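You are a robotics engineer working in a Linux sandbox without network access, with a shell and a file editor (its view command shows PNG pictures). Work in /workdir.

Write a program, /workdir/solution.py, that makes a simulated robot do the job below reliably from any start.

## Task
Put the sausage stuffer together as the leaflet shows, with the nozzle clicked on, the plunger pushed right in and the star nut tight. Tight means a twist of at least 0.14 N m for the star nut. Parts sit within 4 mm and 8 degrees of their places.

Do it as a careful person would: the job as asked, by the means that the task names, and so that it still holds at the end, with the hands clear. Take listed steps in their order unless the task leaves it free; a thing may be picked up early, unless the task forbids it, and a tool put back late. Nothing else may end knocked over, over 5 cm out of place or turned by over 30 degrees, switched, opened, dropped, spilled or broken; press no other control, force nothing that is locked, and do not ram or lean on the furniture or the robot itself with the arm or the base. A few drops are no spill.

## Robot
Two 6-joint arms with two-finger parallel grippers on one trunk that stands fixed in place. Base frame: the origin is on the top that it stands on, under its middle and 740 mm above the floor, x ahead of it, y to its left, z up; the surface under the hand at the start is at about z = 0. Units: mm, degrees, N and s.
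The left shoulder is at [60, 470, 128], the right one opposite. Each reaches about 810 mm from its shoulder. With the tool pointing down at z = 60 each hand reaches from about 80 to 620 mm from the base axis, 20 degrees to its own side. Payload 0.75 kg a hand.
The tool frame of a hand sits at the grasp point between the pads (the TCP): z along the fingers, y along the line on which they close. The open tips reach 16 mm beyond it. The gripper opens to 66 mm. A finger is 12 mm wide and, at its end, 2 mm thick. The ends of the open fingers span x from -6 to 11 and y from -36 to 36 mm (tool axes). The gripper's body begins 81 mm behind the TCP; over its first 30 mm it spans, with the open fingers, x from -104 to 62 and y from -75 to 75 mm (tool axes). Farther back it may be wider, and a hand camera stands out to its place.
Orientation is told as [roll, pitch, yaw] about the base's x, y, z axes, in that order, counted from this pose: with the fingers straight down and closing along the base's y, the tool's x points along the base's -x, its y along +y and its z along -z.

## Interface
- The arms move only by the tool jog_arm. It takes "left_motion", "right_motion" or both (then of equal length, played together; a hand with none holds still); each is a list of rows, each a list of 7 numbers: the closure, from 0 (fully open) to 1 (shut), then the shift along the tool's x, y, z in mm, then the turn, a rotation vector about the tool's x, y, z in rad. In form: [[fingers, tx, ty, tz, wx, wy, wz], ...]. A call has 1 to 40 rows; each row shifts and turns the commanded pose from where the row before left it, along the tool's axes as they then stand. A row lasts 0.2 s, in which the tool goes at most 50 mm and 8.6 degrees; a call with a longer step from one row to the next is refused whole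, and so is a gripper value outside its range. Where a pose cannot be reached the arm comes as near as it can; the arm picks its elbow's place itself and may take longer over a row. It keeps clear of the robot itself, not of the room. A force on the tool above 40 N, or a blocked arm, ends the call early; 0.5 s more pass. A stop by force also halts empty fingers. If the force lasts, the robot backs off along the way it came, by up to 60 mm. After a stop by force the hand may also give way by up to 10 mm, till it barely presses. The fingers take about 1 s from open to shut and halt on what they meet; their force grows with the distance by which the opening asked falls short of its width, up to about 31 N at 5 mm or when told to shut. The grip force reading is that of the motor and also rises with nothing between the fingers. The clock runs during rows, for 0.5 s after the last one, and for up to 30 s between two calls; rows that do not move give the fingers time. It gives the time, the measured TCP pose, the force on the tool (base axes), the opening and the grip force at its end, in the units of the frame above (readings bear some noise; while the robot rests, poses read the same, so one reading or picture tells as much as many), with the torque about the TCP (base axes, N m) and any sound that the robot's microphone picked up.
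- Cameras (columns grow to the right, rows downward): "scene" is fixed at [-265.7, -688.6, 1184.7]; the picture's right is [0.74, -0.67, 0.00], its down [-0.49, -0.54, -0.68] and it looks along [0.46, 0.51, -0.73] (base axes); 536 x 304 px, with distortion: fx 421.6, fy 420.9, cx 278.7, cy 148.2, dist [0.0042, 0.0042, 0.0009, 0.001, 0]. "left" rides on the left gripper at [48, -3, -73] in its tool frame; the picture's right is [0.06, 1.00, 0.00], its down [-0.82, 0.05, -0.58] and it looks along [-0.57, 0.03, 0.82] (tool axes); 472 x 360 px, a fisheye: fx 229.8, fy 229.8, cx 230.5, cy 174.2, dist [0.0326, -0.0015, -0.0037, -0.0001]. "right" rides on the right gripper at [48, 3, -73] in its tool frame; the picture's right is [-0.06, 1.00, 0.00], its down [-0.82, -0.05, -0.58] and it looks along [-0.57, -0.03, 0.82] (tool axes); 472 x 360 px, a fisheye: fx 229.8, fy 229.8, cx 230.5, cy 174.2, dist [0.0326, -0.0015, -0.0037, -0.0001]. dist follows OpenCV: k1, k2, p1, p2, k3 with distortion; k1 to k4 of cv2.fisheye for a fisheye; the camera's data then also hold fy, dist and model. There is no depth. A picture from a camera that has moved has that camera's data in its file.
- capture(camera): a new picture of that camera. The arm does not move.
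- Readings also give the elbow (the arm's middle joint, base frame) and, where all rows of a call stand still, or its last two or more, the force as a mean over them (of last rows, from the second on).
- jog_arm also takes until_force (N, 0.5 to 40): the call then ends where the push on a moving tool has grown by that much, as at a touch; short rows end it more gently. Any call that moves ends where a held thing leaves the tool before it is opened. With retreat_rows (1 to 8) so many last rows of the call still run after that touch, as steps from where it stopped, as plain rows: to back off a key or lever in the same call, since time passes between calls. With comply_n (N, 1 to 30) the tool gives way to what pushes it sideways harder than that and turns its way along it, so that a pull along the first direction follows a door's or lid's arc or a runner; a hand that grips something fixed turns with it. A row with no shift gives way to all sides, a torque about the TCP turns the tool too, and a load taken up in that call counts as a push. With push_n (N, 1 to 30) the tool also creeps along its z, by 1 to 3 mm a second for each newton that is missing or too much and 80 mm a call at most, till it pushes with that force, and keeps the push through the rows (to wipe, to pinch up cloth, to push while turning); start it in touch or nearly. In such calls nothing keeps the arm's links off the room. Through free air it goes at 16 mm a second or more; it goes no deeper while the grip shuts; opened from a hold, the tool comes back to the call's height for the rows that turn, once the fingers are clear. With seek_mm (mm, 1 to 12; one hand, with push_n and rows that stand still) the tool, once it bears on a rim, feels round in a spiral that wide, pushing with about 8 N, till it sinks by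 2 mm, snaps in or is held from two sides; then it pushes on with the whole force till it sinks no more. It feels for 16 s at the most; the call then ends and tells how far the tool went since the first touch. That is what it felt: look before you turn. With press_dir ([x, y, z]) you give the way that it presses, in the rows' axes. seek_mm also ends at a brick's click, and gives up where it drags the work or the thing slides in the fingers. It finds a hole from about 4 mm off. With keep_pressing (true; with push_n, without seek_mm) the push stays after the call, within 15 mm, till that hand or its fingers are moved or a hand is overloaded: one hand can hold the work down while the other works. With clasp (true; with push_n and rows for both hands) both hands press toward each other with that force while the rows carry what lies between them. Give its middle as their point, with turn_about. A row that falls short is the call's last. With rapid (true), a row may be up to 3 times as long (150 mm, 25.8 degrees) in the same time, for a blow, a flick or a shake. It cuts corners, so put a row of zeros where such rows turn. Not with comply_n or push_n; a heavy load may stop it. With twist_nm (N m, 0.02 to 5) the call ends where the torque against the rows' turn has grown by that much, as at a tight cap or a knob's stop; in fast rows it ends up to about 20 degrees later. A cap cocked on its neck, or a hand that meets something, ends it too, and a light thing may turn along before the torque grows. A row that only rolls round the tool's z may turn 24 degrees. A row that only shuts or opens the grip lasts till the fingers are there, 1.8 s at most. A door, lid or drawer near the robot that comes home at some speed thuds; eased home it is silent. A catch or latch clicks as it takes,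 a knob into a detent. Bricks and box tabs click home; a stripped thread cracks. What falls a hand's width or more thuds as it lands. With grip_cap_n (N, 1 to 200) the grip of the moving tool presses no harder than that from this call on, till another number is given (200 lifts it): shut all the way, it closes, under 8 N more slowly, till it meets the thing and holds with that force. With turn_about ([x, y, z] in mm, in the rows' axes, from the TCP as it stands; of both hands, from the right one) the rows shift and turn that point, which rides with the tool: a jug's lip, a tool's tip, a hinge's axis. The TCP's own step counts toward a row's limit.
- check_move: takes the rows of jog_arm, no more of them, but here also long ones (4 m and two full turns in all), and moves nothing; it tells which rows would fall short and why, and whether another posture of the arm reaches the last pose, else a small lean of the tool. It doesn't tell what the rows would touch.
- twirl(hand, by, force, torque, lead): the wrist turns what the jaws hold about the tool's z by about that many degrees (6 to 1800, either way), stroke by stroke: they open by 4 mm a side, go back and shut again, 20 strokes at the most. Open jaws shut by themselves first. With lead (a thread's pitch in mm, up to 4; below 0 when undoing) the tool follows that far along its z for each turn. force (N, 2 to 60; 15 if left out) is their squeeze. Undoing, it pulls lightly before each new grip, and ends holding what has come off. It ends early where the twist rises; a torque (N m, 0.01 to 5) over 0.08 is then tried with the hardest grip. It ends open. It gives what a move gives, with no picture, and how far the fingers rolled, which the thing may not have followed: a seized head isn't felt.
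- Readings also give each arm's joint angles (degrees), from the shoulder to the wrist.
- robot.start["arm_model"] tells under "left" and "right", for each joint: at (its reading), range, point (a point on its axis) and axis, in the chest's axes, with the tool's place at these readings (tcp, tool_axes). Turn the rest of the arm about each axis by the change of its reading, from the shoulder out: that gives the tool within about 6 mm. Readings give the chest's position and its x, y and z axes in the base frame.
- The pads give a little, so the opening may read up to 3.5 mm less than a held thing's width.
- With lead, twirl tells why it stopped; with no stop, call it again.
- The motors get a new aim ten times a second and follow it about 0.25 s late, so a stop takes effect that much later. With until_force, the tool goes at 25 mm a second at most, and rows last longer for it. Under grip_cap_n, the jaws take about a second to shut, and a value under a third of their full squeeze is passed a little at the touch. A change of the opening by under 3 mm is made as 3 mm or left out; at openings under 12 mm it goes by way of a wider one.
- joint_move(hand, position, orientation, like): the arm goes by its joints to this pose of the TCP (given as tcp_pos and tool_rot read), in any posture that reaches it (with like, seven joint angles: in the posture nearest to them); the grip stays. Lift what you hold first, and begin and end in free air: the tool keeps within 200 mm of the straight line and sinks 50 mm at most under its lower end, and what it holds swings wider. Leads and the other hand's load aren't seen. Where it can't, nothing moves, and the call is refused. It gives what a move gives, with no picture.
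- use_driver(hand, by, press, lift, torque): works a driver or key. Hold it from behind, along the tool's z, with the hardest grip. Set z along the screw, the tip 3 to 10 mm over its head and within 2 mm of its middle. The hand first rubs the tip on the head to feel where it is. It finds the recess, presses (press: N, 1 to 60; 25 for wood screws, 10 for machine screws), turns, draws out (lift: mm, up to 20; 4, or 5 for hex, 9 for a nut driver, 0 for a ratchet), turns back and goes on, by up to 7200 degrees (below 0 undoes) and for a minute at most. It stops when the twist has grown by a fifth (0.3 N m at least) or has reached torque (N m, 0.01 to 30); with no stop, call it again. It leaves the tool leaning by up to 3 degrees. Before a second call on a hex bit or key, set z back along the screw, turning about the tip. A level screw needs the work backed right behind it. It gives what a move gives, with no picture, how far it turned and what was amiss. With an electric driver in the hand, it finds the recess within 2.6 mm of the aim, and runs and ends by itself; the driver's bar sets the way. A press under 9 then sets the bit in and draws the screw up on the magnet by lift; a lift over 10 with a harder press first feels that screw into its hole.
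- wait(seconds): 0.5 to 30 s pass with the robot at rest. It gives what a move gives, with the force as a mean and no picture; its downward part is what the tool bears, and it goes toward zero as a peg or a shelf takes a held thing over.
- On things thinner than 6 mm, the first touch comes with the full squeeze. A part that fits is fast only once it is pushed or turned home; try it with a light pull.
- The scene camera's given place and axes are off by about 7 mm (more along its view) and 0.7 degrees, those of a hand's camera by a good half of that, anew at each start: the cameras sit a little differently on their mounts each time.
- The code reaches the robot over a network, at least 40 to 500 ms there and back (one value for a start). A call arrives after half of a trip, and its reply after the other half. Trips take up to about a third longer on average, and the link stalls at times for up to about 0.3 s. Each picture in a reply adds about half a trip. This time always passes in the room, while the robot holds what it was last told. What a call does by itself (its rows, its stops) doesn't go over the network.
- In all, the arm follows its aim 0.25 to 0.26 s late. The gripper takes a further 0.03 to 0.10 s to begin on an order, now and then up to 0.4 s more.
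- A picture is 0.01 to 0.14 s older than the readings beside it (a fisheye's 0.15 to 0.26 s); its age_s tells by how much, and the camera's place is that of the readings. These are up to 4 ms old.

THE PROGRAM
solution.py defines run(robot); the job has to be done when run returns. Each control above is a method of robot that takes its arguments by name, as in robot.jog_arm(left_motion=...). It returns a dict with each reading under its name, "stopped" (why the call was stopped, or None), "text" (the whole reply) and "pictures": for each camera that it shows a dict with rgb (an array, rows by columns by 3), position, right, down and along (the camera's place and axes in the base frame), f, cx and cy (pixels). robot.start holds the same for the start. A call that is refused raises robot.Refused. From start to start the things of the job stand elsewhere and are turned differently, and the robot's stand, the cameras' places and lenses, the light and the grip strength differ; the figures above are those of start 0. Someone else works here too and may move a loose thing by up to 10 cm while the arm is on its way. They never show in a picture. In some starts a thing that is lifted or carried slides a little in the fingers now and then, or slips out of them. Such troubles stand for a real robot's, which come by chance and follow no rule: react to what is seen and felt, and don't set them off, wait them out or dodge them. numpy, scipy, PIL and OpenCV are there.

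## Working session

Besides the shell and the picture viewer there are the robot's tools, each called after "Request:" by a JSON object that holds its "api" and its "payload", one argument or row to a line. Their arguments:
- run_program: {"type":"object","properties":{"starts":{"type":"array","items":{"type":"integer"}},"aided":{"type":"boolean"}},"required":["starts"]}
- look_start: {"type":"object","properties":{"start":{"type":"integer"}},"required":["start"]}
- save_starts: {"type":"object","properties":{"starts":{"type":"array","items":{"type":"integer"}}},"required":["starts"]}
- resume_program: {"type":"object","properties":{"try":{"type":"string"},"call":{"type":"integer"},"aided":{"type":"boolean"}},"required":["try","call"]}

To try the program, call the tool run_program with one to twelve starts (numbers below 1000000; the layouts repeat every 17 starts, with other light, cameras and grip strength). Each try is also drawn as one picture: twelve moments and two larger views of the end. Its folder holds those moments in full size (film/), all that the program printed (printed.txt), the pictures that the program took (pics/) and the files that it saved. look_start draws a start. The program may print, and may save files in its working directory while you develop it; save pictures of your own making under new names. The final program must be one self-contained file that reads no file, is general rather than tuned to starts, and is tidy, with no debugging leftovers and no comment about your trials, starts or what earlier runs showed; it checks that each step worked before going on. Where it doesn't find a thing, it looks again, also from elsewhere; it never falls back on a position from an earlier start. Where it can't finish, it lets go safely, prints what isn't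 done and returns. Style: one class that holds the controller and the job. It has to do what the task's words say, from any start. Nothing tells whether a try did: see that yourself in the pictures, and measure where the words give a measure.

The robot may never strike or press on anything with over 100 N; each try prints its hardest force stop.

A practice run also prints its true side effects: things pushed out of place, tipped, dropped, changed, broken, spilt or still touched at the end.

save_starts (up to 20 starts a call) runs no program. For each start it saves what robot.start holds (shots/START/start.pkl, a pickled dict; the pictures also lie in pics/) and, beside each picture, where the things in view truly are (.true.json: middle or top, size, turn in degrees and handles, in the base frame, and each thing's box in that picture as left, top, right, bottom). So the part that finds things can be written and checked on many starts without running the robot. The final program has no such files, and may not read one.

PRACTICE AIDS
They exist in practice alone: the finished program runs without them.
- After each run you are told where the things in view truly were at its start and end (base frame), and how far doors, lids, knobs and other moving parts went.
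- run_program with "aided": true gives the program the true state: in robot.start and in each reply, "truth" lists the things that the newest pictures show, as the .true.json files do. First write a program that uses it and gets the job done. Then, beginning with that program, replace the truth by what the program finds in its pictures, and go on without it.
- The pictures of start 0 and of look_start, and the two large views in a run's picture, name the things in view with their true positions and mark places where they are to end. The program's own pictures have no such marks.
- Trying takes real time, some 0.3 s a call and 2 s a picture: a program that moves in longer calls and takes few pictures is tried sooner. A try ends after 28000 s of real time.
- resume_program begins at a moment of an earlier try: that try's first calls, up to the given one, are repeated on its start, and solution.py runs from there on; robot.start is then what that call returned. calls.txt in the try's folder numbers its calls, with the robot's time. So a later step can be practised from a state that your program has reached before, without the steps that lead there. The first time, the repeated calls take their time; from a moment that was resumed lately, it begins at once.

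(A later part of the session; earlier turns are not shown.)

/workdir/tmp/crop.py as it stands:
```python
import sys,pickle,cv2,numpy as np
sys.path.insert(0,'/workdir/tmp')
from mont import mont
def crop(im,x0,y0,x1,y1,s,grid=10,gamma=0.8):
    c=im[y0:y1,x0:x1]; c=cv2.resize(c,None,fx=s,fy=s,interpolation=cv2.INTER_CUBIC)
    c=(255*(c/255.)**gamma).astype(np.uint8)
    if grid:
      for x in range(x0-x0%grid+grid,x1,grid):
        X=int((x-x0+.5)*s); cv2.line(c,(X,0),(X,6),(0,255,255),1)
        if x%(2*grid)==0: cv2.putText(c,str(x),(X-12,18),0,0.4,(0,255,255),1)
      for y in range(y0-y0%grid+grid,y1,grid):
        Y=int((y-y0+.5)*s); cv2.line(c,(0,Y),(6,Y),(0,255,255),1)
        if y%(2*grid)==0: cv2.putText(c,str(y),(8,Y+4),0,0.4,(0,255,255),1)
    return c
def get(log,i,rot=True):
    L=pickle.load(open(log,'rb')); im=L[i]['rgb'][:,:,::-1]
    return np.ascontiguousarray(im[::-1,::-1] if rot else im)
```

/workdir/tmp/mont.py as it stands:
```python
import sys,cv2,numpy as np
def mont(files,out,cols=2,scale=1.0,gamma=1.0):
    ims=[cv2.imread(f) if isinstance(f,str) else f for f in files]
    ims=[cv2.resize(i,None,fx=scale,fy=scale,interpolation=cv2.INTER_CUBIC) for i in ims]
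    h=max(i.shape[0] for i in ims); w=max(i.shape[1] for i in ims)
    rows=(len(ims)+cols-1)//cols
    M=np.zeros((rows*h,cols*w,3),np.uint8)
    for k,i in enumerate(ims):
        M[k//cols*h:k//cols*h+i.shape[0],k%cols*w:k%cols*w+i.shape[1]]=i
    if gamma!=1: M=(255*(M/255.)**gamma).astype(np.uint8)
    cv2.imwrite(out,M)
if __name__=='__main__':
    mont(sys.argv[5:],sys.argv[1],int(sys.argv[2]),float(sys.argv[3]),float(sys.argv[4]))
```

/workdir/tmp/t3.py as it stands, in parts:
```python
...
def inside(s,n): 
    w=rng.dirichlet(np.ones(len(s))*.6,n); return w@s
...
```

```bash
cd /workdir; python3 - <<'E'
import sys,pickle; sys.path.insert(0,'tmp')
from crop import *; from mont import mont
for run in('005_start4','005_start6'):
    L=pickle.load(open(f'runs/{run}/log.pkl','rb')); print([(i,p['tag'][-6:]) for i,p in enumerate(L) if p['tag']!='base'])
L=pickle.load(open(f'runs/005_start6/log.pkl','rb'))
g=lambda i:np.ascontiguousarray(L[i]['rgb'][::-1,::-1,::-1])
mont([crop(g(24),90,180,190,270,6),crop(g(23),140,170,240,260,6),crop(g(21),150,90,250,180,6),crop(g(23),240,90,340,180,6)],'tmp/a.png',2)
E
```

```text
[(0, 'fing'), (1, 'fing'), (2, 'fing'), (3, 'fing'), (4, 'fing'), (21, 'barrel'), (22, 'barrel'), (23, 'barrel'), (24, 'barrel'), (25, 'barrel'), (26, 'nozzle'), (27, 'nozzle'), (28, 'nozzle'), (29, 'nozzle'), (30, 'nozzle'), (31, 'ar nut'), (32, 'ar nut'), (33, 'ar nut'), (34, 'ar nut'), (35, 'ar nut'), (36, 'fing'), (37, 'fing'), (38, 'fing'), (39, 'fing'), (40, 'fing'), (57, 'lunger'), (58, 'lunger'), (59, 'lunger'), (60, 'lunger'), (61, 'lunger'), (62, ' lever'), (63, ' lever'), (64, ' lever'), (65, ' lever'), (66, ' lever')]
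[(0, 'fing'), (1, 'fing'), (2, 'fing'), (3, 'fing'), (4, 'fing'), (21, 'barrel'), (22, 'barrel'), (23, 'barrel'), (24, 'barrel'), (25, 'barrel'), (26, 'nozzle'), (27, 'nozzle'), (28, 'nozzle'), (29, 'nozzle'), (30, 'nozzle'), (31, 'ar nut'), (32, 'ar nut'), (33, 'ar nut'), (34, 'ar nut'), (35, 'ar nut'), (36, 'fing'), (37, 'fing'), (38, 'fing'), (39, 'fing'), (40, 'fing'), (57, 'lunger'), (58, 'lunger'), (59, 'lunger'), (60, 'lunger'), (61, 'lunger'), (62, ' lever'), (63, ' lever'), (64, ' lever'), (65, ' lever'), (66, ' lever')]
```

View /workdir/tmp/a.png

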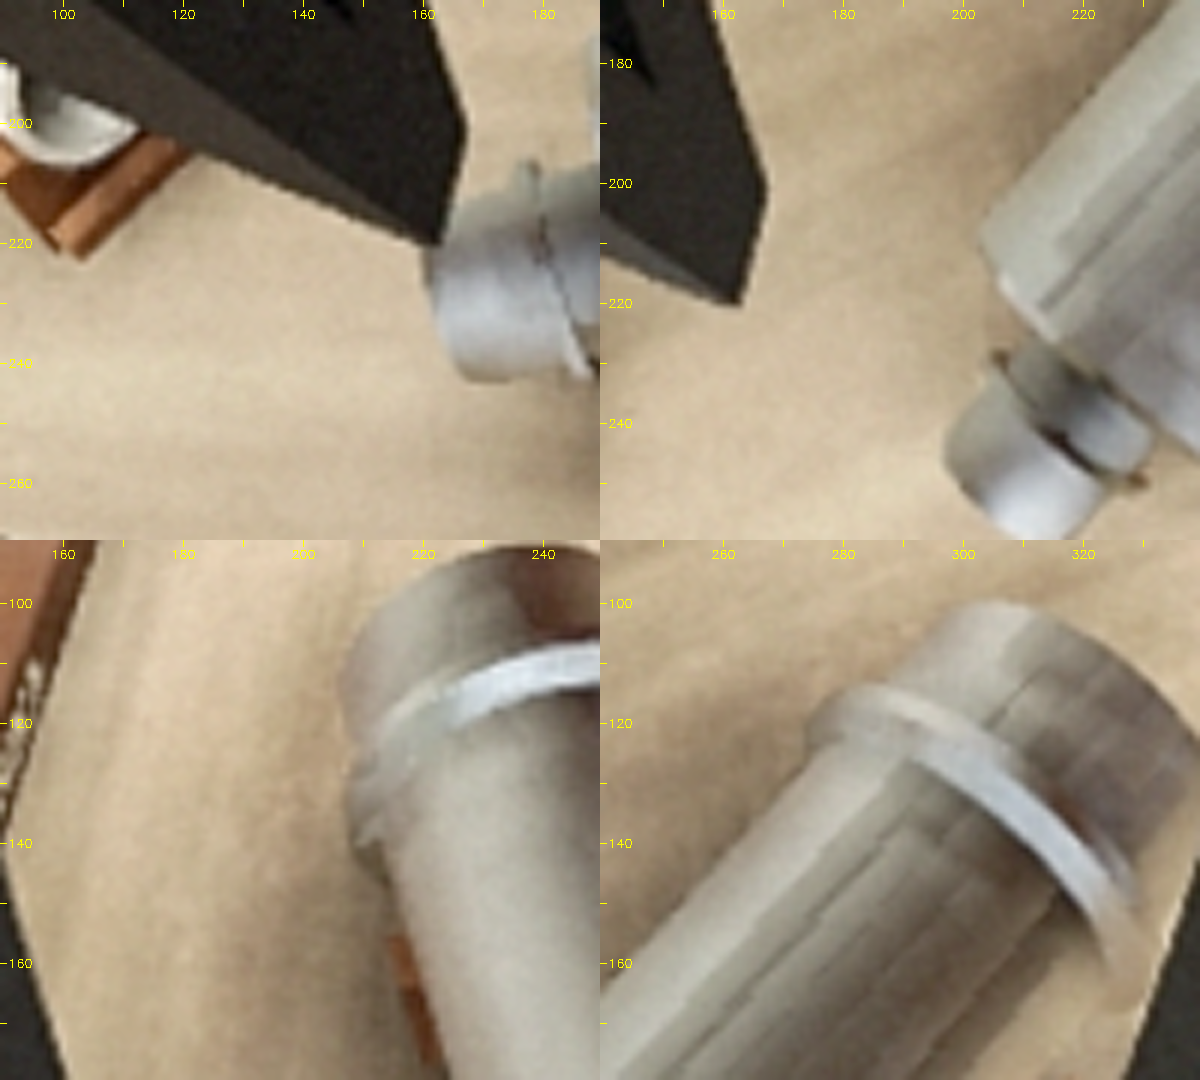

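```bash
mkdir -p /workdir/src; cd /workdir/src; cat > a_geo.py <<'E'
"""Puts the sausage stuffer together: barrel, nozzle, plunger, lever and star nut.

The parts are found by fitting outline models to the hand cameras' pictures. The stuffer's base
serves as the calibration target for both arms. Units are mm, degrees, N and s; poses are 4 x 4
matrices in the robot's base frame unless told otherwise.
"""
import itertools
from types import SimpleNamespace as Record

import cv2
import numpy as np
from scipy.spatial import ConvexHull
from scipy.spatial.transform import Rotation

X, Y, Z = np.eye(3)


# ---------------------------------------------------------------- poses

def frame(rotation=np.eye(3), origin=(0, 0, 0)):
    pose = np.eye(4)
    pose[:3, :3], pose[:3, 3] = rotation, origin
    return pose


def shift(x=0.0, y=0.0, z=0.0):
    return frame(origin=(x, y, z))


def twist(step):
    """The pose given by a shift and a rotation vector (rad)."""
    return frame(cv2.Rodrigues(np.array(step[3:], float))[0], step[:3])


def untwist(pose):
    return np.r_[pose[:3, 3], Rotation.from_matrix(pose[:3, :3]).as_rotvec()]


def turn(axis, degrees):
    return twist(np.r_[0, 0, 0, axis * np.radians(degrees)])


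def inv(pose):
    return frame(pose[:3, :3].T, -pose[:3, :3].T @ pose[:3, 3])


def apply(pose, points):
    return np.asarray(points, float) @ pose[:3, :3].T + pose[:3, 3]


def adjoint(pose):
    """Carries a small twist from the pose's own axes into those of its parent."""
    rotation = pose[:3, :3]
    return np.block([[rotation, np.cross(pose[:3, 3], rotation.T).T], [0 * rotation, rotation]])


def unit(vectors):
    return vectors / (np.linalg.norm(vectors, axis=-1, keepdims=True) + 1e-12)


def angle(first, second):
    return np.degrees(np.arccos(np.clip(unit(first) @ unit(second), -1, 1)))


def heading(vector):
    return np.degrees(np.arctan2(vector[1], vector[0]))


def spread(mm, degrees):
    """The covariance of a twist with these deviations (one number, or one for each axis)."""
    return np.diag(np.r_[np.ones(3) * mm, np.ones(3) * np.radians(degrees)] ** 2)


def between(first, second, share):
    return first @ twist(untwist(inv(first) @ second) * share)
E
cat > d_arm.py <<'E'


# ---------------------------------------------------------------- the arms

SIDE = {"left": 1, "right": -1}
OTHER = {"left": "right", "right": "left"}
SHOULDER = {"left": np.array([60.0, 470, 128]), "right": np.array([60.0, -470, 128])}
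LINKS = (((0, 0, 0), Z), ((0, 0, 0), Y), ((60, 0, 300), Y), ((0, 0, 200), Z), ((0, 0, 100), Y), ((0, 0, 199.7), Z))
JOINT_RANGE = np.array([[-60, -60, 22, -120, 12, -165], [73, 66, 143, 120, 122, 165]])
JOINT_PLAY = np.array([0.12, 0.55, 0.28, 0.12, 0.12, 0.12])    # how far friction holds a joint behind its aim
OPENING = 66.0
HAND_CAMERA = shift(48, 0, -73) @ turn(Y, -35)


def chain(hand, joints):
    """The tool's pose at these joint angles, and the twist (per rad) of each joint."""
    pose, twists = frame(origin=SHOULDER[hand]), []
    for (offset, axis), value in zip(LINKS, joints):
        axis = -SIDE[hand] * axis if axis[2] else axis
        pose = pose @ shift(*offset) @ turn(axis, value)
        axis = pose[:3, :3] @ axis
        twists.append(np.r_[np.cross(pose[:3, 3], axis), axis])
    return pose, np.array(twists).T


def joints_for(hand, pose):
    """The joint angles, elbow up, that bring the tool to this pose or as near as they can."""
    upper, fore, crank = np.hypot(60, 300), 300.0, np.arctan2(60, 300)
    wrist = apply(pose, (0, 0, -199.7)) - SHOULDER[hand]
    bend = np.arccos(np.clip((wrist @ wrist - upper ** 2 - fore ** 2) / (2 * upper * fore), -1, 1))
    lean = np.arctan2(np.hypot(*wrist[:2]), wrist[2]) - np.arctan2(fore * np.sin(bend), upper + fore * np.cos(bend))
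    waist = np.arctan2(wrist[1], wrist[0])
    rest = (turn(Z, np.degrees(waist)) @ turn(Y, np.degrees(lean + bend)))[:3, :3].T @ pose[:3, :3]
    sign = -SIDE[hand]
    return np.degrees([sign * waist, lean - crank, bend + crank, sign * np.arctan2(rest[1, 2], rest[0, 2]),
                       np.arccos(np.clip(rest[2, 2], -1, 1)), sign * np.arctan2(rest[2, 1], -rest[2, 0])])


def joint_room(hand, pose):
    """Degrees left to the nearest joint limit at this pose; below zero if it is out of reach."""
    joints = joints_for(hand, pose)
    return min((joints - JOINT_RANGE[0]).min(), (JOINT_RANGE[1] - joints).min())


def upright(origin, yaw=0.0, lean=0.0):
    """A tool pose with the fingers down, facing `yaw`, and leaning them that way by `lean`."""
    return frame(origin=origin) @ turn(Z, yaw) @ turn(Y, 180 - lean)


def looking_at(target, distance, yaw, slant, roll=0.0):
    """The tool pose whose camera sees the target from that far, `slant` off the vertical."""
    return upright(target, yaw, slant) @ turn(Z, roll) @ shift(z=-distance) @ inv(HAND_CAMERA)
E
cd /workdir; python3 - <<'E'
import pickle
exec(open('src/a_geo.py').read()+open('src/d_arm.py').read())
s=pickle.load(open('shots/0/start.pkl','rb'))
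L=pickle.load(open('runs/005_start6/log.pkl','rb'))
for p in L[5:60:9]:
    h=p['cam']; r=p['read']; q=np.delete(r[h+'_joint angles'],2)
    T=frame(Rotation.from_euler('xyz',r[h+'_tool_rot'],degrees=True).as_matrix(),r[h+'_tcp_pos'])@turn(Y,180)
    C=frame(np.array([p['right'],p['down'],p['along']]).T,p['position'])
    print(h,np.round(joints_for(h,T)-q,2),np.round(untwist(inv(T)@chain(h,q)[0]),3),np.round((inv(T)@C)[:3,2:].T,3).tolist())
print(p['right'],p['position'],HAND_CAMERA)
E
```

```text
left [ 0.06 -0.06  0.14 -0.07 -0.09  0.12] [-0.096  0.369 -0.272  0.001 -0.001  0.001] [[-0.574, 0.034, 0.818], [47.827, -3.074, -73.664]]
left [ 0.03 -0.05  0.14 -0.04 -0.08  0.05] [-0.424  0.239 -0.328  0.    -0.     0.   ] [[-0.574, 0.035, 0.818], [47.374, -3.23, -73.693]]
left [ 0.04 -0.13  0.13 -0.08 -0.12  0.05] [-0.231 -0.204 -0.045  0.001  0.003  0.001] [[-0.572, 0.034, 0.819], [47.994, -3.215, -73.516]]
left [-0.08 -0.07  0.03  0.09  0.04 -0.07] [-0.239 -0.132  0.418 -0.     0.001  0.001] [[-0.573, 0.036, 0.819], [47.705, -3.177, -73.603]]
right [ 0.06 -0.07  0.09 -0.01 -0.06  0.14] [-0.107 -0.474  0.147 -0.     0.001 -0.001] [[-0.575, -0.032, 0.818], [46.913, 1.993, -73.099]]
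right [ 0.03 -0.22  0.37  0.08 -0.13  0.1 ] [-0.221 -0.621  0.264  0.001  0.    -0.   ] [[-0.574, -0.034, 0.818], [46.927, 2.279, -73.109]]
right [-0.03 -0.06  0.05 -0.01  0.02  0.09] [-0.208  0.348  0.151  0.    -0.    -0.002] [[-0.574, -0.034, 0.818], [46.73, 2.67, -73.338]]
[-0.4572  0.8891 -0.0213] [ 192.2 -145.2  230.4] [[  0.81915204   0.          -0.57357644  48.        ]
 [  0.           1.           0.           0.        ]
 [  0.57357644   0.           0.81915204 -73.        ]
 [  0.           0.           0.           1.        ]]
```

```bash
cd /workdir/src; cat > e_motion.py <<'E'


# ---------------------------------------------------------------- the controller and the job

class Assembler:
    """Drives both arms, keeps track of the things on the table and does the job."""

    def __init__(self, robot):
        self.robot = robot
        self.reading = robot.start
        self.arms = {hand: Record(closure=0.0, lag=np.zeros(6), offsets=np.zeros(6), mount=np.eye(4),
                                  bias=np.eye(4), load=None, grip=None) for hand in SIDE}
        self.sightings = []
        self.base = None
        self.places = {}

    # ------------------------------------------------------------ moving

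    def joints(self, hand):
        rotation = Rotation.from_euler("xyz", self.reading[hand + "_tool_rot"], degrees=True).as_matrix()
        return joints_for(hand, frame(rotation, self.reading[hand + "_tcp_pos"]) @ turn(Y, 180))

    def tool(self, hand):
        """Where the tool truly is, as far as the calibration knows."""
        arm = self.arms[hand]
        return arm.bias @ chain(hand, self.joints(hand) + arm.offsets)[0]

    def joints_at(self, hand, pose):
        """What the joints read when the tool truly is at this pose."""
        arm = self.arms[hand]
        return joints_for(hand, inv(arm.bias) @ pose) - arm.offsets

    def drive(self, hand, aims, **options):
        """Aims the joints at each of these angles in turn, one row each."""
        arm, start = self.arms[hand], self.joints(hand)
        poses = [chain(hand, aim)[0] for aim in (start + arm.lag, *aims)]
        rows = [[arm.closure, *map(float, untwist(inv(first) @ second))] for first, second in zip(poses, poses[1:])]
        for first in range(0, len(rows), 40):
            self.reading = self.robot.jog_arm(**{hand + "_motion": rows[first:first + 40]}, **options)
            if self.reading["stopped"]:
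                break
        arm.lag = np.zeros(6) if self.reading["stopped"] else aims[-1] - self.joints(hand)

    def glide(self, hand, goal, straight=True, speed=30.0):
        """One eased move through free air, at up to `speed` mm a row, with the friction taken up."""
        arm, here = self.arms[hand], self.tool(hand)
        start, end = self.joints(hand), self.joints_at(hand, goal)

        def path(shares):
            if straight:
                return np.array([self.joints_at(hand, between(here, goal, share)) for share in shares])
            return start + np.outer(shares, end - start)

        poses = [chain(hand, joints)[0] for joints in path(np.linspace(0, 1, 7))]
        steps = np.array([untwist(inv(first) @ second) for first, second in zip(poses, poses[1:])])
        rows = 9.5 * max(np.linalg.norm(steps[:, :3], axis=1).max() / speed,
                         np.linalg.norm(steps[:, 3:], axis=1).max() / np.radians(min(7.0, speed / 3)))
        aims = path(0.5 - 0.5 * np.cos(np.linspace(0, np.pi, int(rows) + 2)))
        lag, lags = arm.lag, []
        for step in np.diff(aims, axis=0):
            wanted = np.where(abs(step) > 0.03, np.sign(step) * JOINT_PLAY, np.clip(lag, -JOINT_PLAY, JOINT_PLAY))
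            lag = lag + np.clip(wanted - lag, -1.5, 1.5)
            lags.append(lag)
        self.drive(hand, aims[1:] + lags)
        arm.lag = np.clip(arm.lag, -JOINT_PLAY, JOINT_PLAY)

    def settle(self, hand, goal, point=(0, 0, 0), within=(1.0, 1.0), tries=10):
        """Nudges the joints till a point of the tool is at its goal, within so many mm level and in height.

        The shoulder, which sticks the most, is left alone while the other joints can make up for it.
        """
        arm = self.arms[hand]
        for _ in range(tries):
            here, joints = self.tool(hand), self.joints(hand)
            miss = apply(goal, point) - apply(here, point)
            twisted = untwist(goal @ inv(here))[3:]
            if np.hypot(*miss[:2]) < within[0] and abs(miss[2]) < within[1] and np.degrees(np.linalg.norm(twisted)) < 1.2:
                return True
            weights = np.r_[1, 1, within[0] / within[1], 60, 60, 60]
            effect = adjoint(shift(*-apply(here, point))) @ chain(hand, joints)[1] * weights[:, None]
            step = np.degrees(np.linalg.lstsq(effect, np.r_[miss, twisted] * weights, rcond=1e-4)[0])
            if abs(step[1]) < 0.6:
                step = np.degrees(np.linalg.lstsq(effect * [1, 0, 1, 1, 1, 1], np.r_[miss, twisted] * weights, rcond=1e-4)[0])
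            step = np.clip(step, -3, 3)
            lag = np.where(abs(step) > 0.04, 0.4 * arm.lag + 0.6 * np.sign(step) * JOINT_PLAY, arm.lag)
            self.drive(hand, [joints + lag + 0.85 * step])
            arm.lag = np.clip(arm.lag, -JOINT_PLAY, JOINT_PLAY)
        return False
E
cat > /workdir/tmp/x1.py <<'E'

def run(robot):
    a=Assembler(robot); rng=np.random.default_rng(0); np.set_printoptions(precision=1,suppress=True)
    n=[0]; d=a.drive
    def cnt(*p,**k): n[0]+=1; d(*p,**k)
    a.drive=cnt
    a.glide('left',upright((300,420,300)),False)
    h='right'
    for c,yaw,lean in(((450,-80,140),45,0),((430,-20,140),90,25),((320,-200,130),-30,0)):
        for i in range(8):
            g=upright(c+rng.uniform(-1,1,3)*[15,15,15],yaw,lean)
            a.glide(h,g,i>0); e0=a.tool(h)[:3,3]-g[:3,3]; n[0]=0
            ok=a.settle(h,g,within=(.6,1.)); e=untwist(inv(g)@a.tool(h))
            e1=a.tool(h)[:3,3]-g[:3,3]; k=n[0]
            g=shift(z=-10)@g; a.glide(h,g,speed=6)
            print(e0,ok,k,e1,np.degrees(e[3:]),'down10',a.tool(h)[:3,3]-g[:3,3])
E
cd /workdir; cat src/a_geo.py src/d_arm.py src/e_motion.py tmp/x1.py > solution.py
```

```text
(no output)
```

Request:
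{"api": "run_program", "payload": {
  "starts": [0],
  "aided": true
}}

```text
start 0: the program ran to its end; ended at 164 s after 176 calls; force stops 0; side effects: none; picture: runs/011_start0/film.png
truly, at the start (base frame, mm): stuffer barrel middle [273.0, 259.0, 42.0], turned 10.0 degrees; plunger middle [308.0, -132.0, 33.0], turned -83.0 degrees; stuffer lever middle [570.0, -306.0, 8.0], turned -90.0 degrees; sausage nozzle middle [446.0, 379.0, 30.0], turned -141.0 degrees; star nut middle [448.0, 276.0, 11.0], turned 154.0 degrees; plunger rest middle [307.0, -124.0, 14.0], turned -83.0 degrees; barrel rest middle [269.0, 260.0, 15.0], turned -80.0 degrees; nozzle rest middle [444.0, 374.0, 13.0], turned -121.0 degrees; lever rest middle [561.0, -272.0, 8.0], turned 180.0 degrees; leaflet middle [703.0, 117.0, 133.0], turned -89.0 degrees
truly, at the end (base frame, mm): stuffer barrel middle [273.0, 259.0, 42.0], turned 10.0 degrees; plunger middle [308.0, -132.0, 33.0], turned -83.0 degrees; stuffer lever middle [570.0, -306.0, 8.0], turned -90.0 degrees; sausage nozzle middle [446.0, 379.0, 30.0], turned -141.0 degrees; star nut middle [448.0, 276.0, 11.0], turned 154.0 degrees; plunger rest middle [307.0, -124.0, 14.0], turned -83.0 degrees; lever rest middle [561.0, -272.0, 8.0], turned 180.0 degrees; nozzle rest middle [444.0, 374.0, 13.0], turned -121.0 degrees; barrel rest middle [269.0, 260.0, 15.0], turned -80.0 degrees
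[ 2.   2.8 -2. ] False 10 [-0.  -0.2  2.8] [ 0.  -0.5  0.1] down10 [0.9 0.4 3.3]
[ 2.  -0.6  1. ] True 3 [-0.1  0.3  0.5] [ 0.  -0.   0.1] down10 [-1.4 -1.   1.4]
[ 0.4 -2.4 11. ] True 1 [0.1 0.5 0.7] [-0.  -0.1 -0.1] down10 [ 0.2  1.  -6.6]
[-1.3  0.3  3.3] False 10 [ 0.1  0.5 -9. ] [ 0.   0.7 -0. ] down10 [-0.4  0.  -8. ]
[ 1.2 -0.3  0.5] False 10 [0.8 0.4 0.8] [ 0.  -0.2 -0. ] down10 [ 0.1 -0.4 -9.7]
[-2.4 -1.4  1. ] True 8 [-0.4 -0.4 -0.8] [ 0.   0.5 -0.1] down10 [-1.1 -0.8  0.4]
[ 0.3 -1.7  3. ] False 10 [ 0.2 -1.   0.4] [-0.   0.2  0. ] down10 [0.5 0.4 2. ]
[-0.4 -1.1 -3.5] True 1 [0.6 0.2 0.6] [-0.  -0.1 -0.1] down10 [ 1.5  1.  -0.3]
[ -0.7   0.2 -10.1] True 5 [ 0.5  0.2 -0.4] [ 0.4 -0.1 -0.3] down10 [-1.1  0.3  2.6]
[-1.1 -0.7  5.5] True 7 [-0.2 -0.4 -0.6] [ 0.1 -0.1  0. ] down10 [-0.1 -1.1 -2.2]
[-1.5  0.3 -6.8] True 2 [-0.2 -0.6  0.7] [ 0.1 -0.1  0.1] down10 [-0.4 -0.3  3.9]
[-1.2 -1.3  1.8] True 3 [-0.3  0.4 -0.7] [-0.2  0.1 -0.2] down10 [1.2 1.1 3.9]
[-0.3  0.1 -4.5] True 1 [ 0.1 -0.1 -0. ] [-0.1  0.3  0.3] down10 [ 1.1  0.1 -1.2]
[-1.8  1.5 -5.6] True 5 [-0.   0.1  0.5] [-0.3  0.3 -0.4] down10 [0.7 0.2 2.1]
[ 2.3 -3.9 -5.1] True 7 [-0.1 -0.1  0.9] [ 0.  -0.2 -0.5] down10 [ 0.6 -0.4  3.1]
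[-0.7  0.6  0.6] True 2 [ 0.6 -0.   0.6] [ 0.1 -0.1  0.1] down10 [ 0.1 -0.2 -0.4]
[ 1.8 -0.5 -1.1] True 6 [-0.3  0.3 -0.6] [-0.5  0.1  0. ] down10 [0.2 0.7 1.9]
[-0.2 -0.5 -1.3] False 10 [ 0.4 -0.2 -1.1] [ 0.4  0.3 -0. ] down10 [-0.3 -0.9  0.3]
[-0.9 -0.1 -2. ] False 10 [-0.2 -0.9 -0.7] [-0.3  0.3  0.3] down10 [-0.4  0.3  0.2]
[-0.3 -2.3 -2.4] True 5 [ 0.1 -0.  -0.1] [0.5 0.2 0.3] down10 [0.3 1.3 2.4]
[-1.   0.5 -2.4] True 7 [-0.5 -0.2 -0.5] [-0.2 -0.2 -0.1] down10 [ 0.7  1.6 -0.3]
[-1.  -1.8 -3.5] True 2 [ 0.2 -0.4  0.2] [ 0.3 -0.1  0.1] down10 [2.  1.6 2.7]
[-1.5 -1.7 -1.4] True 1 [ 0.1  0.2 -0.2] [-0.1  0.1  0. ] down10 [0.5 2.2 0.8]
[-3.2  1.4 -3.3] True 1 [-0.2 -0.4 -0.2] [0.3 0.1 0.1] down10 [ 3.4 -0.7  4.5]
```

```bash
cd /workdir/src; cat > b_shape.py <<'E'


# ---------------------------------------------------------------- shapes
# A shape has `edges` (samples: point, tangent and the normals of the two faces that meet there),
# `rings` (slices of round surfaces: centre, axis, radius, and the normal's axial and radial part),
# `hulls` (the planes of its convex pieces) and `corners` (their points).

SAMPLE_STEP = 2.5


def shape(edges=(), rings=(), corners=()):
    return Record(edges=np.array(edges, float).reshape(-1, 4, 3), rings=np.array(rings, float).reshape(-1, 9),
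                  corners=list(corners), hulls=[np.unique(ConvexHull(c).equations.round(6), axis=0) for c in corners])


def edge(start, end, first, second):
    count = max(1, round(np.linalg.norm(end - start) / SAMPLE_STEP))
    return [(start + (end - start) * (k + 0.5) / count, unit(end - start), first, second) for k in range(count)]


def block(corners):
    """A convex solid with flat faces."""
    hull, edges = ConvexHull(corners), []
    for k, (face, neighbours) in enumerate(zip(hull.simplices, hull.neighbors)):
        for other in neighbours[neighbours > k]:
            normals = hull.equations[[k, other], :3]
            if angle(*normals) > 12:
                edges += edge(*hull.points[np.intersect1d(face, hull.simplices[other])], *normals)
    return shape(edges, corners=[hull.points])


def box(xs, ys, zs):
    return block(list(itertools.product(xs, ys, zs)))


def circle(radius, count=16):
    around = (np.arange(count) + 0.5) * 2 * np.pi / count
    return radius * np.c_[np.cos(around), np.sin(around), 0 * around]


def rim(outline, normal):
    """The mouth of a hole in a face with this normal."""
    outline = np.array(outline, float)
    return shape([e for start, end in zip(outline, np.roll(outline, -1, 0)) for e in edge(start, end, normal, normal)])


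def lathe(*profile):
    """A round solid about z, from its (height, radius) pairs in rising order."""
    profile = np.array(profile, float)
    runs = np.diff(profile, axis=0)
    normals = unit(np.c_[-runs[:, 1], runs[:, 0]])
    edges, rings, corners = [], [], []
    for (height, radius), first, second in zip(profile[1:], normals, normals[1:]):
        if angle(first, second) > 30:
            edges += [(radius * out + height * Z, np.cross(Z, out), first[0] * Z + first[1] * out, second[0] * Z + second[1] * out)
                      for out in circle(1, max(12, int(2 * np.pi * radius / SAMPLE_STEP)))]
    for start, run, normal in zip(profile, runs, normals):
        if normal[1] > 0.3:
            count = max(1, round(run[0] / SAMPLE_STEP))
            rings += [(0, 0, height, *Z, radius, *normal) for height, radius in start + np.outer(np.arange(count) + 0.5, run / count)]
            corners.append(np.concatenate([circle(radius) + height * Z for height, radius in (start, start + run)]))
    return shape(edges, rings, corners)


def moved(body, pose):
    edges, rings = body.edges @ pose[:3, :3].T, body.rings.copy()
    edges[:, 0] += pose[:3, 3]
    rings[:, :3], rings[:, 3:6] = apply(pose, rings[:, :3]), rings[:, 3:6] @ pose[:3, :3].T
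    return shape(edges, rings, [apply(pose, c) for c in body.corners])


def gap(body, points):
    """About how far each point lies outside the shape; below zero inside."""
    return np.min([(points @ h[:, :3].T + h[:, 3]).max(1) for h in body.hulls], axis=0)


def joined(*bodies, fused=False):
    """Several shapes as one. Fused ones show no edge where they touch."""
    edges = [b.edges[np.all([gap(o, b.edges[:, 0]) > 0.05 for o in bodies if o is not b], axis=0)] if fused else b.edges
             for b in bodies]
    return shape(np.concatenate(edges), np.concatenate([b.rings for b in bodies]), [c for b in bodies for c in b.corners])


def outline(body, eye):
    """The samples of a shape that show as edges from this point: points and tangents."""
    points, tangents, first, second = body.edges.transpose(1, 0, 2)
    sight = unit(eye - points)
    facing = np.maximum((first * sight).sum(1), (second * sight).sum(1)) > 0.02
    found = [(points[facing], tangents[facing])]
    centre, axis, (radius, axial, radial) = body.rings[:, :3], body.rings[:, 3:6], body.rings[:, 6:].T[..., None]
    height = ((eye - centre) * axis).sum(1, keepdims=True)
    across = eye - centre - height * axis
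    cosine = (radius - height * axial / radial) / np.linalg.norm(across, axis=1, keepdims=True)
    grazed = abs(cosine[:, 0]) < 0.98
    for side in (1, -1):
        out = cosine * unit(across) + side * np.sqrt(np.maximum(1 - cosine ** 2, 0)) * np.cross(axis, unit(across))
        found.append(((centre + radius * out)[grazed], (radial * axis - axial * out)[grazed]))
    return [np.concatenate(column) for column in zip(*found)]


def hidden(body, eye, points, margin):
    """Which of the points the shape, grown by the margin, hides from the eye."""
    result = np.zeros(len(points), bool)
    for hull in body.hulls:
        slope = (points - eye) @ hull[:, :3].T
        crossing = -(hull[:, :3] @ eye + hull[:, 3] - margin) / np.where(slope == 0, 1e-9, slope)
        enters = np.where(slope < 0, crossing, 0).max(1)
        leaves = np.where(slope >= 0, crossing, np.inf).min(1)
        result |= (enters < leaves) & (enters < 1)
    return result
E
cat > c_things.py <<'E'


# ---------------------------------------------------------------- the things
# The base's x runs along the barrel toward the lever's post. Each long part has its x the same way
# as it lies on the base, but the lever, whose x runs from its hole to its handle.

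ALONG_X = turn(Y, 90)
BORE_Y, BORE_Z = -17.2, 65.3
STUD = np.array([128.5, 53.0, 91.0])
POST_TOP = 72.5
BOARD_TOP = 17.7


def cradle(xs, ys, slot, floor, top, bevel):
    """A plate that stands on the board, with a slot about the barrel's axis."""
    ears = [block([(x, y, z) for x in xs for y, z in ((end, floor), (end, top), (BORE_Y + side * slot, floor),
                                                      (BORE_Y + side * slot, top - bevel), (BORE_Y + side * (slot + bevel), top))])
            for side, end in zip((-1, 1), ys)]
    return joined(box(xs, ys, (BOARD_TOP, floor)), *ears, fused=True)


def finger(side):
    """A finger's hull in tool axes when the grip is shut."""
    corners = [(-0.8, 0.1, 16), (8.1, 0.1, 16), (-0.8, 1.5, 16), (8.1, 1.5, 16), (-6.5, 0, 0), (11.4, 0, 0),
               (-25, 7, -53), (19.5, 5.8, -38), (23, 20.6, -41), (27, 6.6, -56), (27, 24, -56), (-25, 24, -56),
               (-25, 8, -81), (-25, 30, -81), (27, 8, -81), (27, 30, -81)]
    return block(np.array(corners) * (1, side, 1))


FINGERS = {side: finger(side) for side in (1, -1)}
GRIPPER_BODY = box((-40, 62), (-75, 75), (-200, -81))
SHAPES = {
    "base": joined(
        box((-161, 161), (-81.5, 80.3), (0, BOARD_TOP)),
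        cradle((-136.6, -128.5), (-50.8, 16.4), 13.0, 53.3, 85.4, 3.8),
        cradle((-19.2, -10.9), (-60.8, 26.4), 28.9, 37.5, 77.4, 4.1),
        cradle((43.2, 55.3), (-78.8, 10.7), 9.1, 56.2, 72.6, 2.6),
        moved(lathe((BOARD_TOP, 0), (BOARD_TOP, 17.7), (22.5, 17.7), (22.5, 11), (POST_TOP, 11), (POST_TOP, 3.8),
                    (STUD[2], 3.8), (STUD[2], 0)), shift(*STUD[:2]))),
    "barrel": moved(joined(
        lathe((-78, 0), (-78, 10), (-76, 11.9), (-63.5, 11.9), (-63.5, 14), (-62, 14), (-62, 11.9), (-52, 11.9), (-52, 25.6),
              (-49.7, 28), (47, 28), (47, 33), (53, 33), (53, 28), (78, 28), (78, 0)),
        rim(circle(8, 20) - 78 * Z, -Z), rim(circle(25, 60) + 78 * Z, Z)), ALONG_X),
    "nozzle": moved(lathe((-42.5, 0), (-42.5, 8), (-1.3, 10), (18, 17.2), (42.5, 17.2), (42.5, 0)), ALONG_X),
    "plunger": joined(
        moved(lathe((-108, 0), (-108, 19.5), (-103.7, 23.5), (-82, 23.5), (-82, 0)), ALONG_X),
        box((-82, 108), (-8.2, 8.2), (-8, 8)),
        moved(lathe((8, 3.7), (23, 3.7), (26, 2), (26, 0)), shift(91.5))),
    "lever": joined(
        block([(x, side * y, z) for x, y in ((-124.5, 8), (-120.5, 12), (62, 12)) for side in (1, -1) for z in (-3, 3)]),
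        box((62, 124.5), (-10.4, 10.4), (-7, 7)),
        *[rim(np.array(points) + side * 3 * Z, side * Z) for side in (1, -1) for points in (
            circle(4, 10) - 111.2 * X, [(-47.4, -4.2, 0), (-15.4, -4.2, 0), (-15.4, 4.2, 0), (-47.4, 4.2, 0)])]),
    "nut": joined(
        block([apply(turn(Z, 60 * k + side * 7), (15.8, 0, z)) for k in range(6) for side in (1, -1) for z in (-2, 11)]),
        lathe((-11, 0), (-11, 8), (-2, 8))),
}
E
cat > c_vision.py <<'E'


# ---------------------------------------------------------------- pictures

def project(view, points):
    """The pixels of points given in the camera's axes."""
    k = view.lens["dist"]
    radius = np.hypot(points[..., 0], points[..., 1]) + 1e-9
    off_axis = np.arctan2(radius, points[..., 2])
    square = np.minimum(off_axis, 1.45) ** 2
    scale = off_axis * (1 + square * (k[0] + square * (k[1] + square * (k[2] + square * k[3])))) / radius
    return points[..., :2] * scale[..., None] * (view.lens["f"], view.lens["fy"]) + (view.lens["cx"], view.lens["cy"])


def sample(image, pixels, outside=0):
    """Reads an image between its pixels; `pixels` is an array of rows by columns by 2."""
    return cv2.remap(image, pixels.astype(np.float32), None, cv2.INTER_LINEAR, borderValue=(outside,) * 4)


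def make_view(picture):
    """A picture as brightness, redness and blueness, with its camera's pose as read."""
    logs = np.log(cv2.GaussianBlur(picture["rgb"].astype(np.float32), (0, 0), 0.7) + 12)
    colour = np.dstack([logs.mean(2), logs[..., 0] - logs[..., 1], logs[..., 2] - logs[..., 1]])
    axes = Rotation.from_matrix(np.array([picture["right"], picture["down"], picture["along"]]).T).as_matrix()
    blocked = np.ones(colour.shape[:2], np.uint8)
    blocked[3:-3, 3:-3] = 0
    return Record(lens=picture, colour=colour, contrast=colour * np.float32([1, 2, 2]), blocked=blocked,
                  read=frame(axes, picture["position"]), edge_maps=None, tones=None)


def block_out(view, body, pose, pixels):
    """Marks where a shape covers the picture, with a border of so many pixels."""
    cover, into = np.zeros_like(view.blocked), inv(view.pose) @ pose
    for corners in body.corners:
        facets = apply(into, corners[ConvexHull(corners).simplices])
        shares = np.linspace(0, 1, 8, endpoint=False)[:, None]
        borders = facets[:, :, None] + shares * (np.roll(facets, -1, 1) - facets)[:, :, None]
        for border in borders.reshape(len(facets), -1, 3):
            if border[:, 2].max() > 0:
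                border[:, 2] = np.maximum(border[:, 2], 0)
                cv2.fillPoly(cover, [np.round(project(view, border)).astype(np.int32)], 1)
    view.blocked |= cv2.dilate(cover, cv2.getStructuringElement(cv2.MORPH_ELLIPSE, (2 * pixels + 1,) * 2))


def seen_edges(view, body, pose, hiders):
    """The edge samples that the view should show: points, pixels, normals and weights."""
    into = inv(view.pose) @ pose
    eye = inv(into)[:3, 3]
    points, tangents = outline(body, eye)
    pixels = project(view, apply(into, points))
    keep = sample(view.blocked, pixels[None], 1)[0] == 0
    keep[keep] = ~hidden(body, eye, points[keep], -0.35)
    for other, place in hiders:
        relative = inv(place) @ pose
        keep[keep] = ~hidden(other, apply(relative, eye), apply(relative, points[keep]), 0.7)
    points, pixels = points[keep], pixels[keep]
    along = (project(view, apply(into, points + 0.1 * tangents[keep])) - pixels) * 10 * SAMPLE_STEP
    return Record(points=points, pixels=pixels, normals=unit(along[:, ::-1] * (1, -1)), into=into,
                  weights=np.minimum(np.linalg.norm(along, axis=1) / 4, 1.5))


def strength(step):
    """How surely a step of this contrast is an edge, from 0 to 1."""
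    return step ** 2 / (step ** 2 + 0.1 ** 2)


def edge_terms(view, body, pose, hiders, reach):
    """Matches a shape's edges to the picture, looking about `reach` pixels to their sides.

    Gives the normal equations for a twist of the pose, the weight of the edges that were found and
    that of all edges in view.
    """
    seen = seen_edges(view, body, pose, hiders)
    if len(seen.points) < 8:
        return np.zeros((6, 6)), np.zeros(6), 0.0, 0.0
    offsets = np.arange(-int(2.5 * reach) - 2, int(2.5 * reach) + 2.1, 0.5)
    lines = seen.pixels[:, None] + offsets[:, None] * seen.normals[:, None]
    aside = seen.normals[:, None, ::-1] * (1, -1)
    profiles = sum(sample(view.contrast, lines + k * aside) for k in (-1, 0, 1)) / 3
    steps = np.linalg.norm(profiles[:, 4:] - profiles[:, :-4], axis=2)
    before, middle, after = steps[:, :-2], steps[:, 1:-1], steps[:, 2:]
    peaks = (middle >= before) & (middle > after) & (sample(view.blocked, lines, 1)[:, 3:-3] == 0)
    places = offsets[3:-3] + 0.25 * np.clip((before - after) / np.minimum(before + after - 2 * middle, -1e-6), -1, 1)
    scores = peaks * strength(middle) * np.exp(-0.5 * (places / reach) ** 2)
    best = np.arange(len(scores)), scores.argmax(1)
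    weights = scores[best] * seen.weights
    slopes = np.stack([((project(view, apply(seen.into, seen.points + 0.05 * axis)) - seen.pixels) * seen.normals).sum(1) / 0.05
                       for axis in (X, Y, Z)], axis=1)
    slopes = np.c_[slopes, np.cross(seen.points, slopes)]
    weighted = slopes.T * weights / (1.5 * reach) ** 2
    return weighted @ slopes, weighted @ places[best], weights.sum(), seen.weights.sum()


def fit(body, pose, views, hiders, prior, reaches=(4, 3, 2, 1.5, 1, 1, 1)):
    """Fits a shape's pose to its edges in the views, each of whose cameras may be off by its slack.

    `prior` is the covariance of the given pose in its own axes. The result has the pose, the share
    of the edges that were found (`support`), their `weight` and the pose's `information`.
    """
    start, own = pose, np.zeros((len(views), 6))
    for reach in reaches:
        information, pull, terms, found, total = np.zeros((6, 6)), np.zeros(6), [], 0.0, 1e-9
        for view, offset in zip(views, own):
            matrix, vector, weight, size = edge_terms(view, body, pose @ twist(offset), hiders, reach)
            carry = adjoint(inv(pose) @ view.pose)
            slack = carry @ view.slack @ carry.T
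            give = np.linalg.inv(np.eye(6) + matrix @ slack)
            terms.append((slack, give @ matrix, give @ (vector + matrix @ offset)))
            information, pull, found, total = information + terms[-1][1], pull + terms[-1][2], found + weight, total + size
        stiffness = np.linalg.inv(prior)
        step = np.linalg.solve(information + stiffness, pull - stiffness @ untwist(inv(start) @ pose))
        pose = pose @ twist(step)
        own = [slack @ (vector - matrix @ step) for slack, matrix, vector in terms]
    return Record(pose=pose, support=found / total, weight=found, information=(information + information.T) / 2)


def edge_maps(view):
    """For eight directions, how much of an edge runs across that direction near each pixel."""
    if view.edge_maps is None:
        right, down = (cv2.Sobel(view.contrast, -1, *order) / 4 for order in ((1, 0), (0, 1)))
        maps = np.array([strength(np.linalg.norm(right * np.cos(a) + down * np.sin(a), axis=2)) for a in np.arange(8) * np.pi / 8])
        maps = np.array([cv2.GaussianBlur(m, (0, 0), 1.2) for m in maps - 0.7 * np.roll(maps, 4, axis=0)])
        view.edge_maps = np.where(view.blocked, 0.15, maps)
    return view.edge_maps


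def best_match(body, pose, views, hiders, trials):
    """The one of the trial poses, all near the given pose, whose edges match the views best."""
    trials, scores = np.array(trials), 0
    for view in views:
        seen, maps = seen_edges(view, body, pose, hiders), edge_maps(view)
        pick = slice(None, None, len(seen.points) // 250 + 1)
        into = inv(view.pose) @ trials
        pixels = project(view, seen.points[pick] @ into[:, :3, :3].transpose(0, 2, 1) + into[:, None, :3, 3])
        pixels = np.clip(np.round(pixels).astype(int), 0, np.array(maps.shape[:0:-1]) - 1)
        bins = np.round(np.arctan2(*seen.normals[pick].T[::-1]) * 8 / np.pi).astype(int) % 8
        scores = scores + maps[bins, pixels[..., 1], pixels[..., 0]] @ seen.weights[pick] * pick.step
    return trials[np.argmax(scores)]


def around(pose, *ranges):
    """Poses about this one: all shifts along its x, y and z and turns about them, each (limit, step)."""
    axes = [np.arange(-round(limit / step), round(limit / step) + 1) * step for limit, step in ranges]
    steps = np.array(list(itertools.product(*axes)))
    trials = np.tile(np.eye(4), (len(steps), 1, 1))
    trials[:, :3, :3], trials[:, :3, 3] = Rotation.from_rotvec(steps[:, 3:], degrees=True).as_matrix(), steps[:, :3]
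    return pose @ trials
E
cd /workdir; cat > tmp/dev.py <<'E'
import sys,pickle,glob,time
sys.path.insert(0,'/workdir/tmp')
from mont import mont
ORDER=['a_geo','b_shape','c_things','c_vision','c_find','d_arm','e_motion','f_look','g_job']
import os
for _f in ORDER:
    if os.path.exists(f'/workdir/src/{_f}.py') and _f<'e': exec(compile(open(f'/workdir/src/{_f}.py').read(),_f,'exec'))
exec(compile(''.join(open(f'/workdir/src/{_f}.py').read() for _f in ORDER if _f>='e' and os.path.exists(f'/workdir/src/{_f}.py')),'cls','exec'))
np.set_printoptions(suppress=True,linewidth=200,precision=2)
def draw(view,items,s=2,gamma=.75,hiders=(),mask=True,crop=None):
    im=cv2.resize(np.ascontiguousarray(view.lens['rgb'][:,:,::-1]),None,fx=s,fy=s,interpolation=cv2.INTER_CUBIC)
    im=(255*(im/255.)**gamma).astype(np.uint8)
    if mask:
        b=cv2.resize(view.blocked,None,fx=s,fy=s,interpolation=cv2.INTER_NEAREST); im[(b-cv2.erode(b,np.ones((2,2))))>0]=(255,0,255)
    for k,(m,T) in enumerate(items):
        v=seen_edges(view,m,T,[it for j,it in enumerate(items) if j!=k]+list(hiders))
        for p in v.pixels: cv2.circle(im,tuple(np.round(((p+.5)*s-.5)*16).astype(int)),int(6+2*s),[(0,255,0),(255,255,0),(0,255,255),(255,128,0)][k%4],-1,cv2.LINE_AA,4)
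    if crop is not None:
        c,r=crop; c=project(view,apply(inv(view.pose),c)); r=np.ones(2,int)*r
        x,y=np.clip(c,r,np.array([472,360])-r).astype(int); im=im[(y-r[1])*s:(y+r[1])*s,(x-r[0])*s:(x+r[0])*s]
    return np.ascontiguousarray(im[::-1,::-1])
def readpose(r,h): return frame(Rotation.from_euler('xyz',r[h+'_tool_rot'],degrees=True).as_matrix(),r[h+'_tcp_pos'])@turn(Y,180)
def dd(T): return untwist(T)*[1,1,1,57.3,57.3,57.3]
E
python3 - <<'E'
exec(open('/workdir/tmp/dev.py').read())
for k,s in SHAPES.items(): print(k,len(s.edges),len(s.rings),sum(len(h) for h in s.hulls))
CAL={'005_start4':dict(left=[3.88,2.63,5.37,0.09,0.13,0.06],right=[0.85,-2.63,2.53,-0.42,0.06,0.03]),'005_start6':dict(left=[0.46,0.13,3.82,-0.11,0.3,0.13],right=[6.94,1.48,-1.76,-0.36,-0.42,-0.27])}
ims=[]
for run,idx in(('005_start6',(0,2,4)),('005_start4',(36,38,40))):
  L=pickle.load(open(f'runs/{run}/log.pkl','rb'))
  for i in idx:
    p=L[i]; h=p['cam']; v=make_view(p); T=readpose(p['read'],h); y=np.array(CAL[run][h]); w=p['read'][h+'_grip_width']
    v.pose=T@shift(*y[:3])@inv(T)@v.read@twist(np.r_[0,0,0,np.radians(y[3:])])
    ims.append(draw(v,[(FINGERS[s],T@shift(y=s*w/2)) for s in(1,-1)],s=2,gamma=.55)[:520])
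mont(ims[:2]+ims[3:5],'tmp/a.png',2)
E
```

```text
base 1868 29 120
barrel 799 63 144
nozzle 63 34 54
plunger 535 18 78
lever 584 0 14
nut 164 4 32
```

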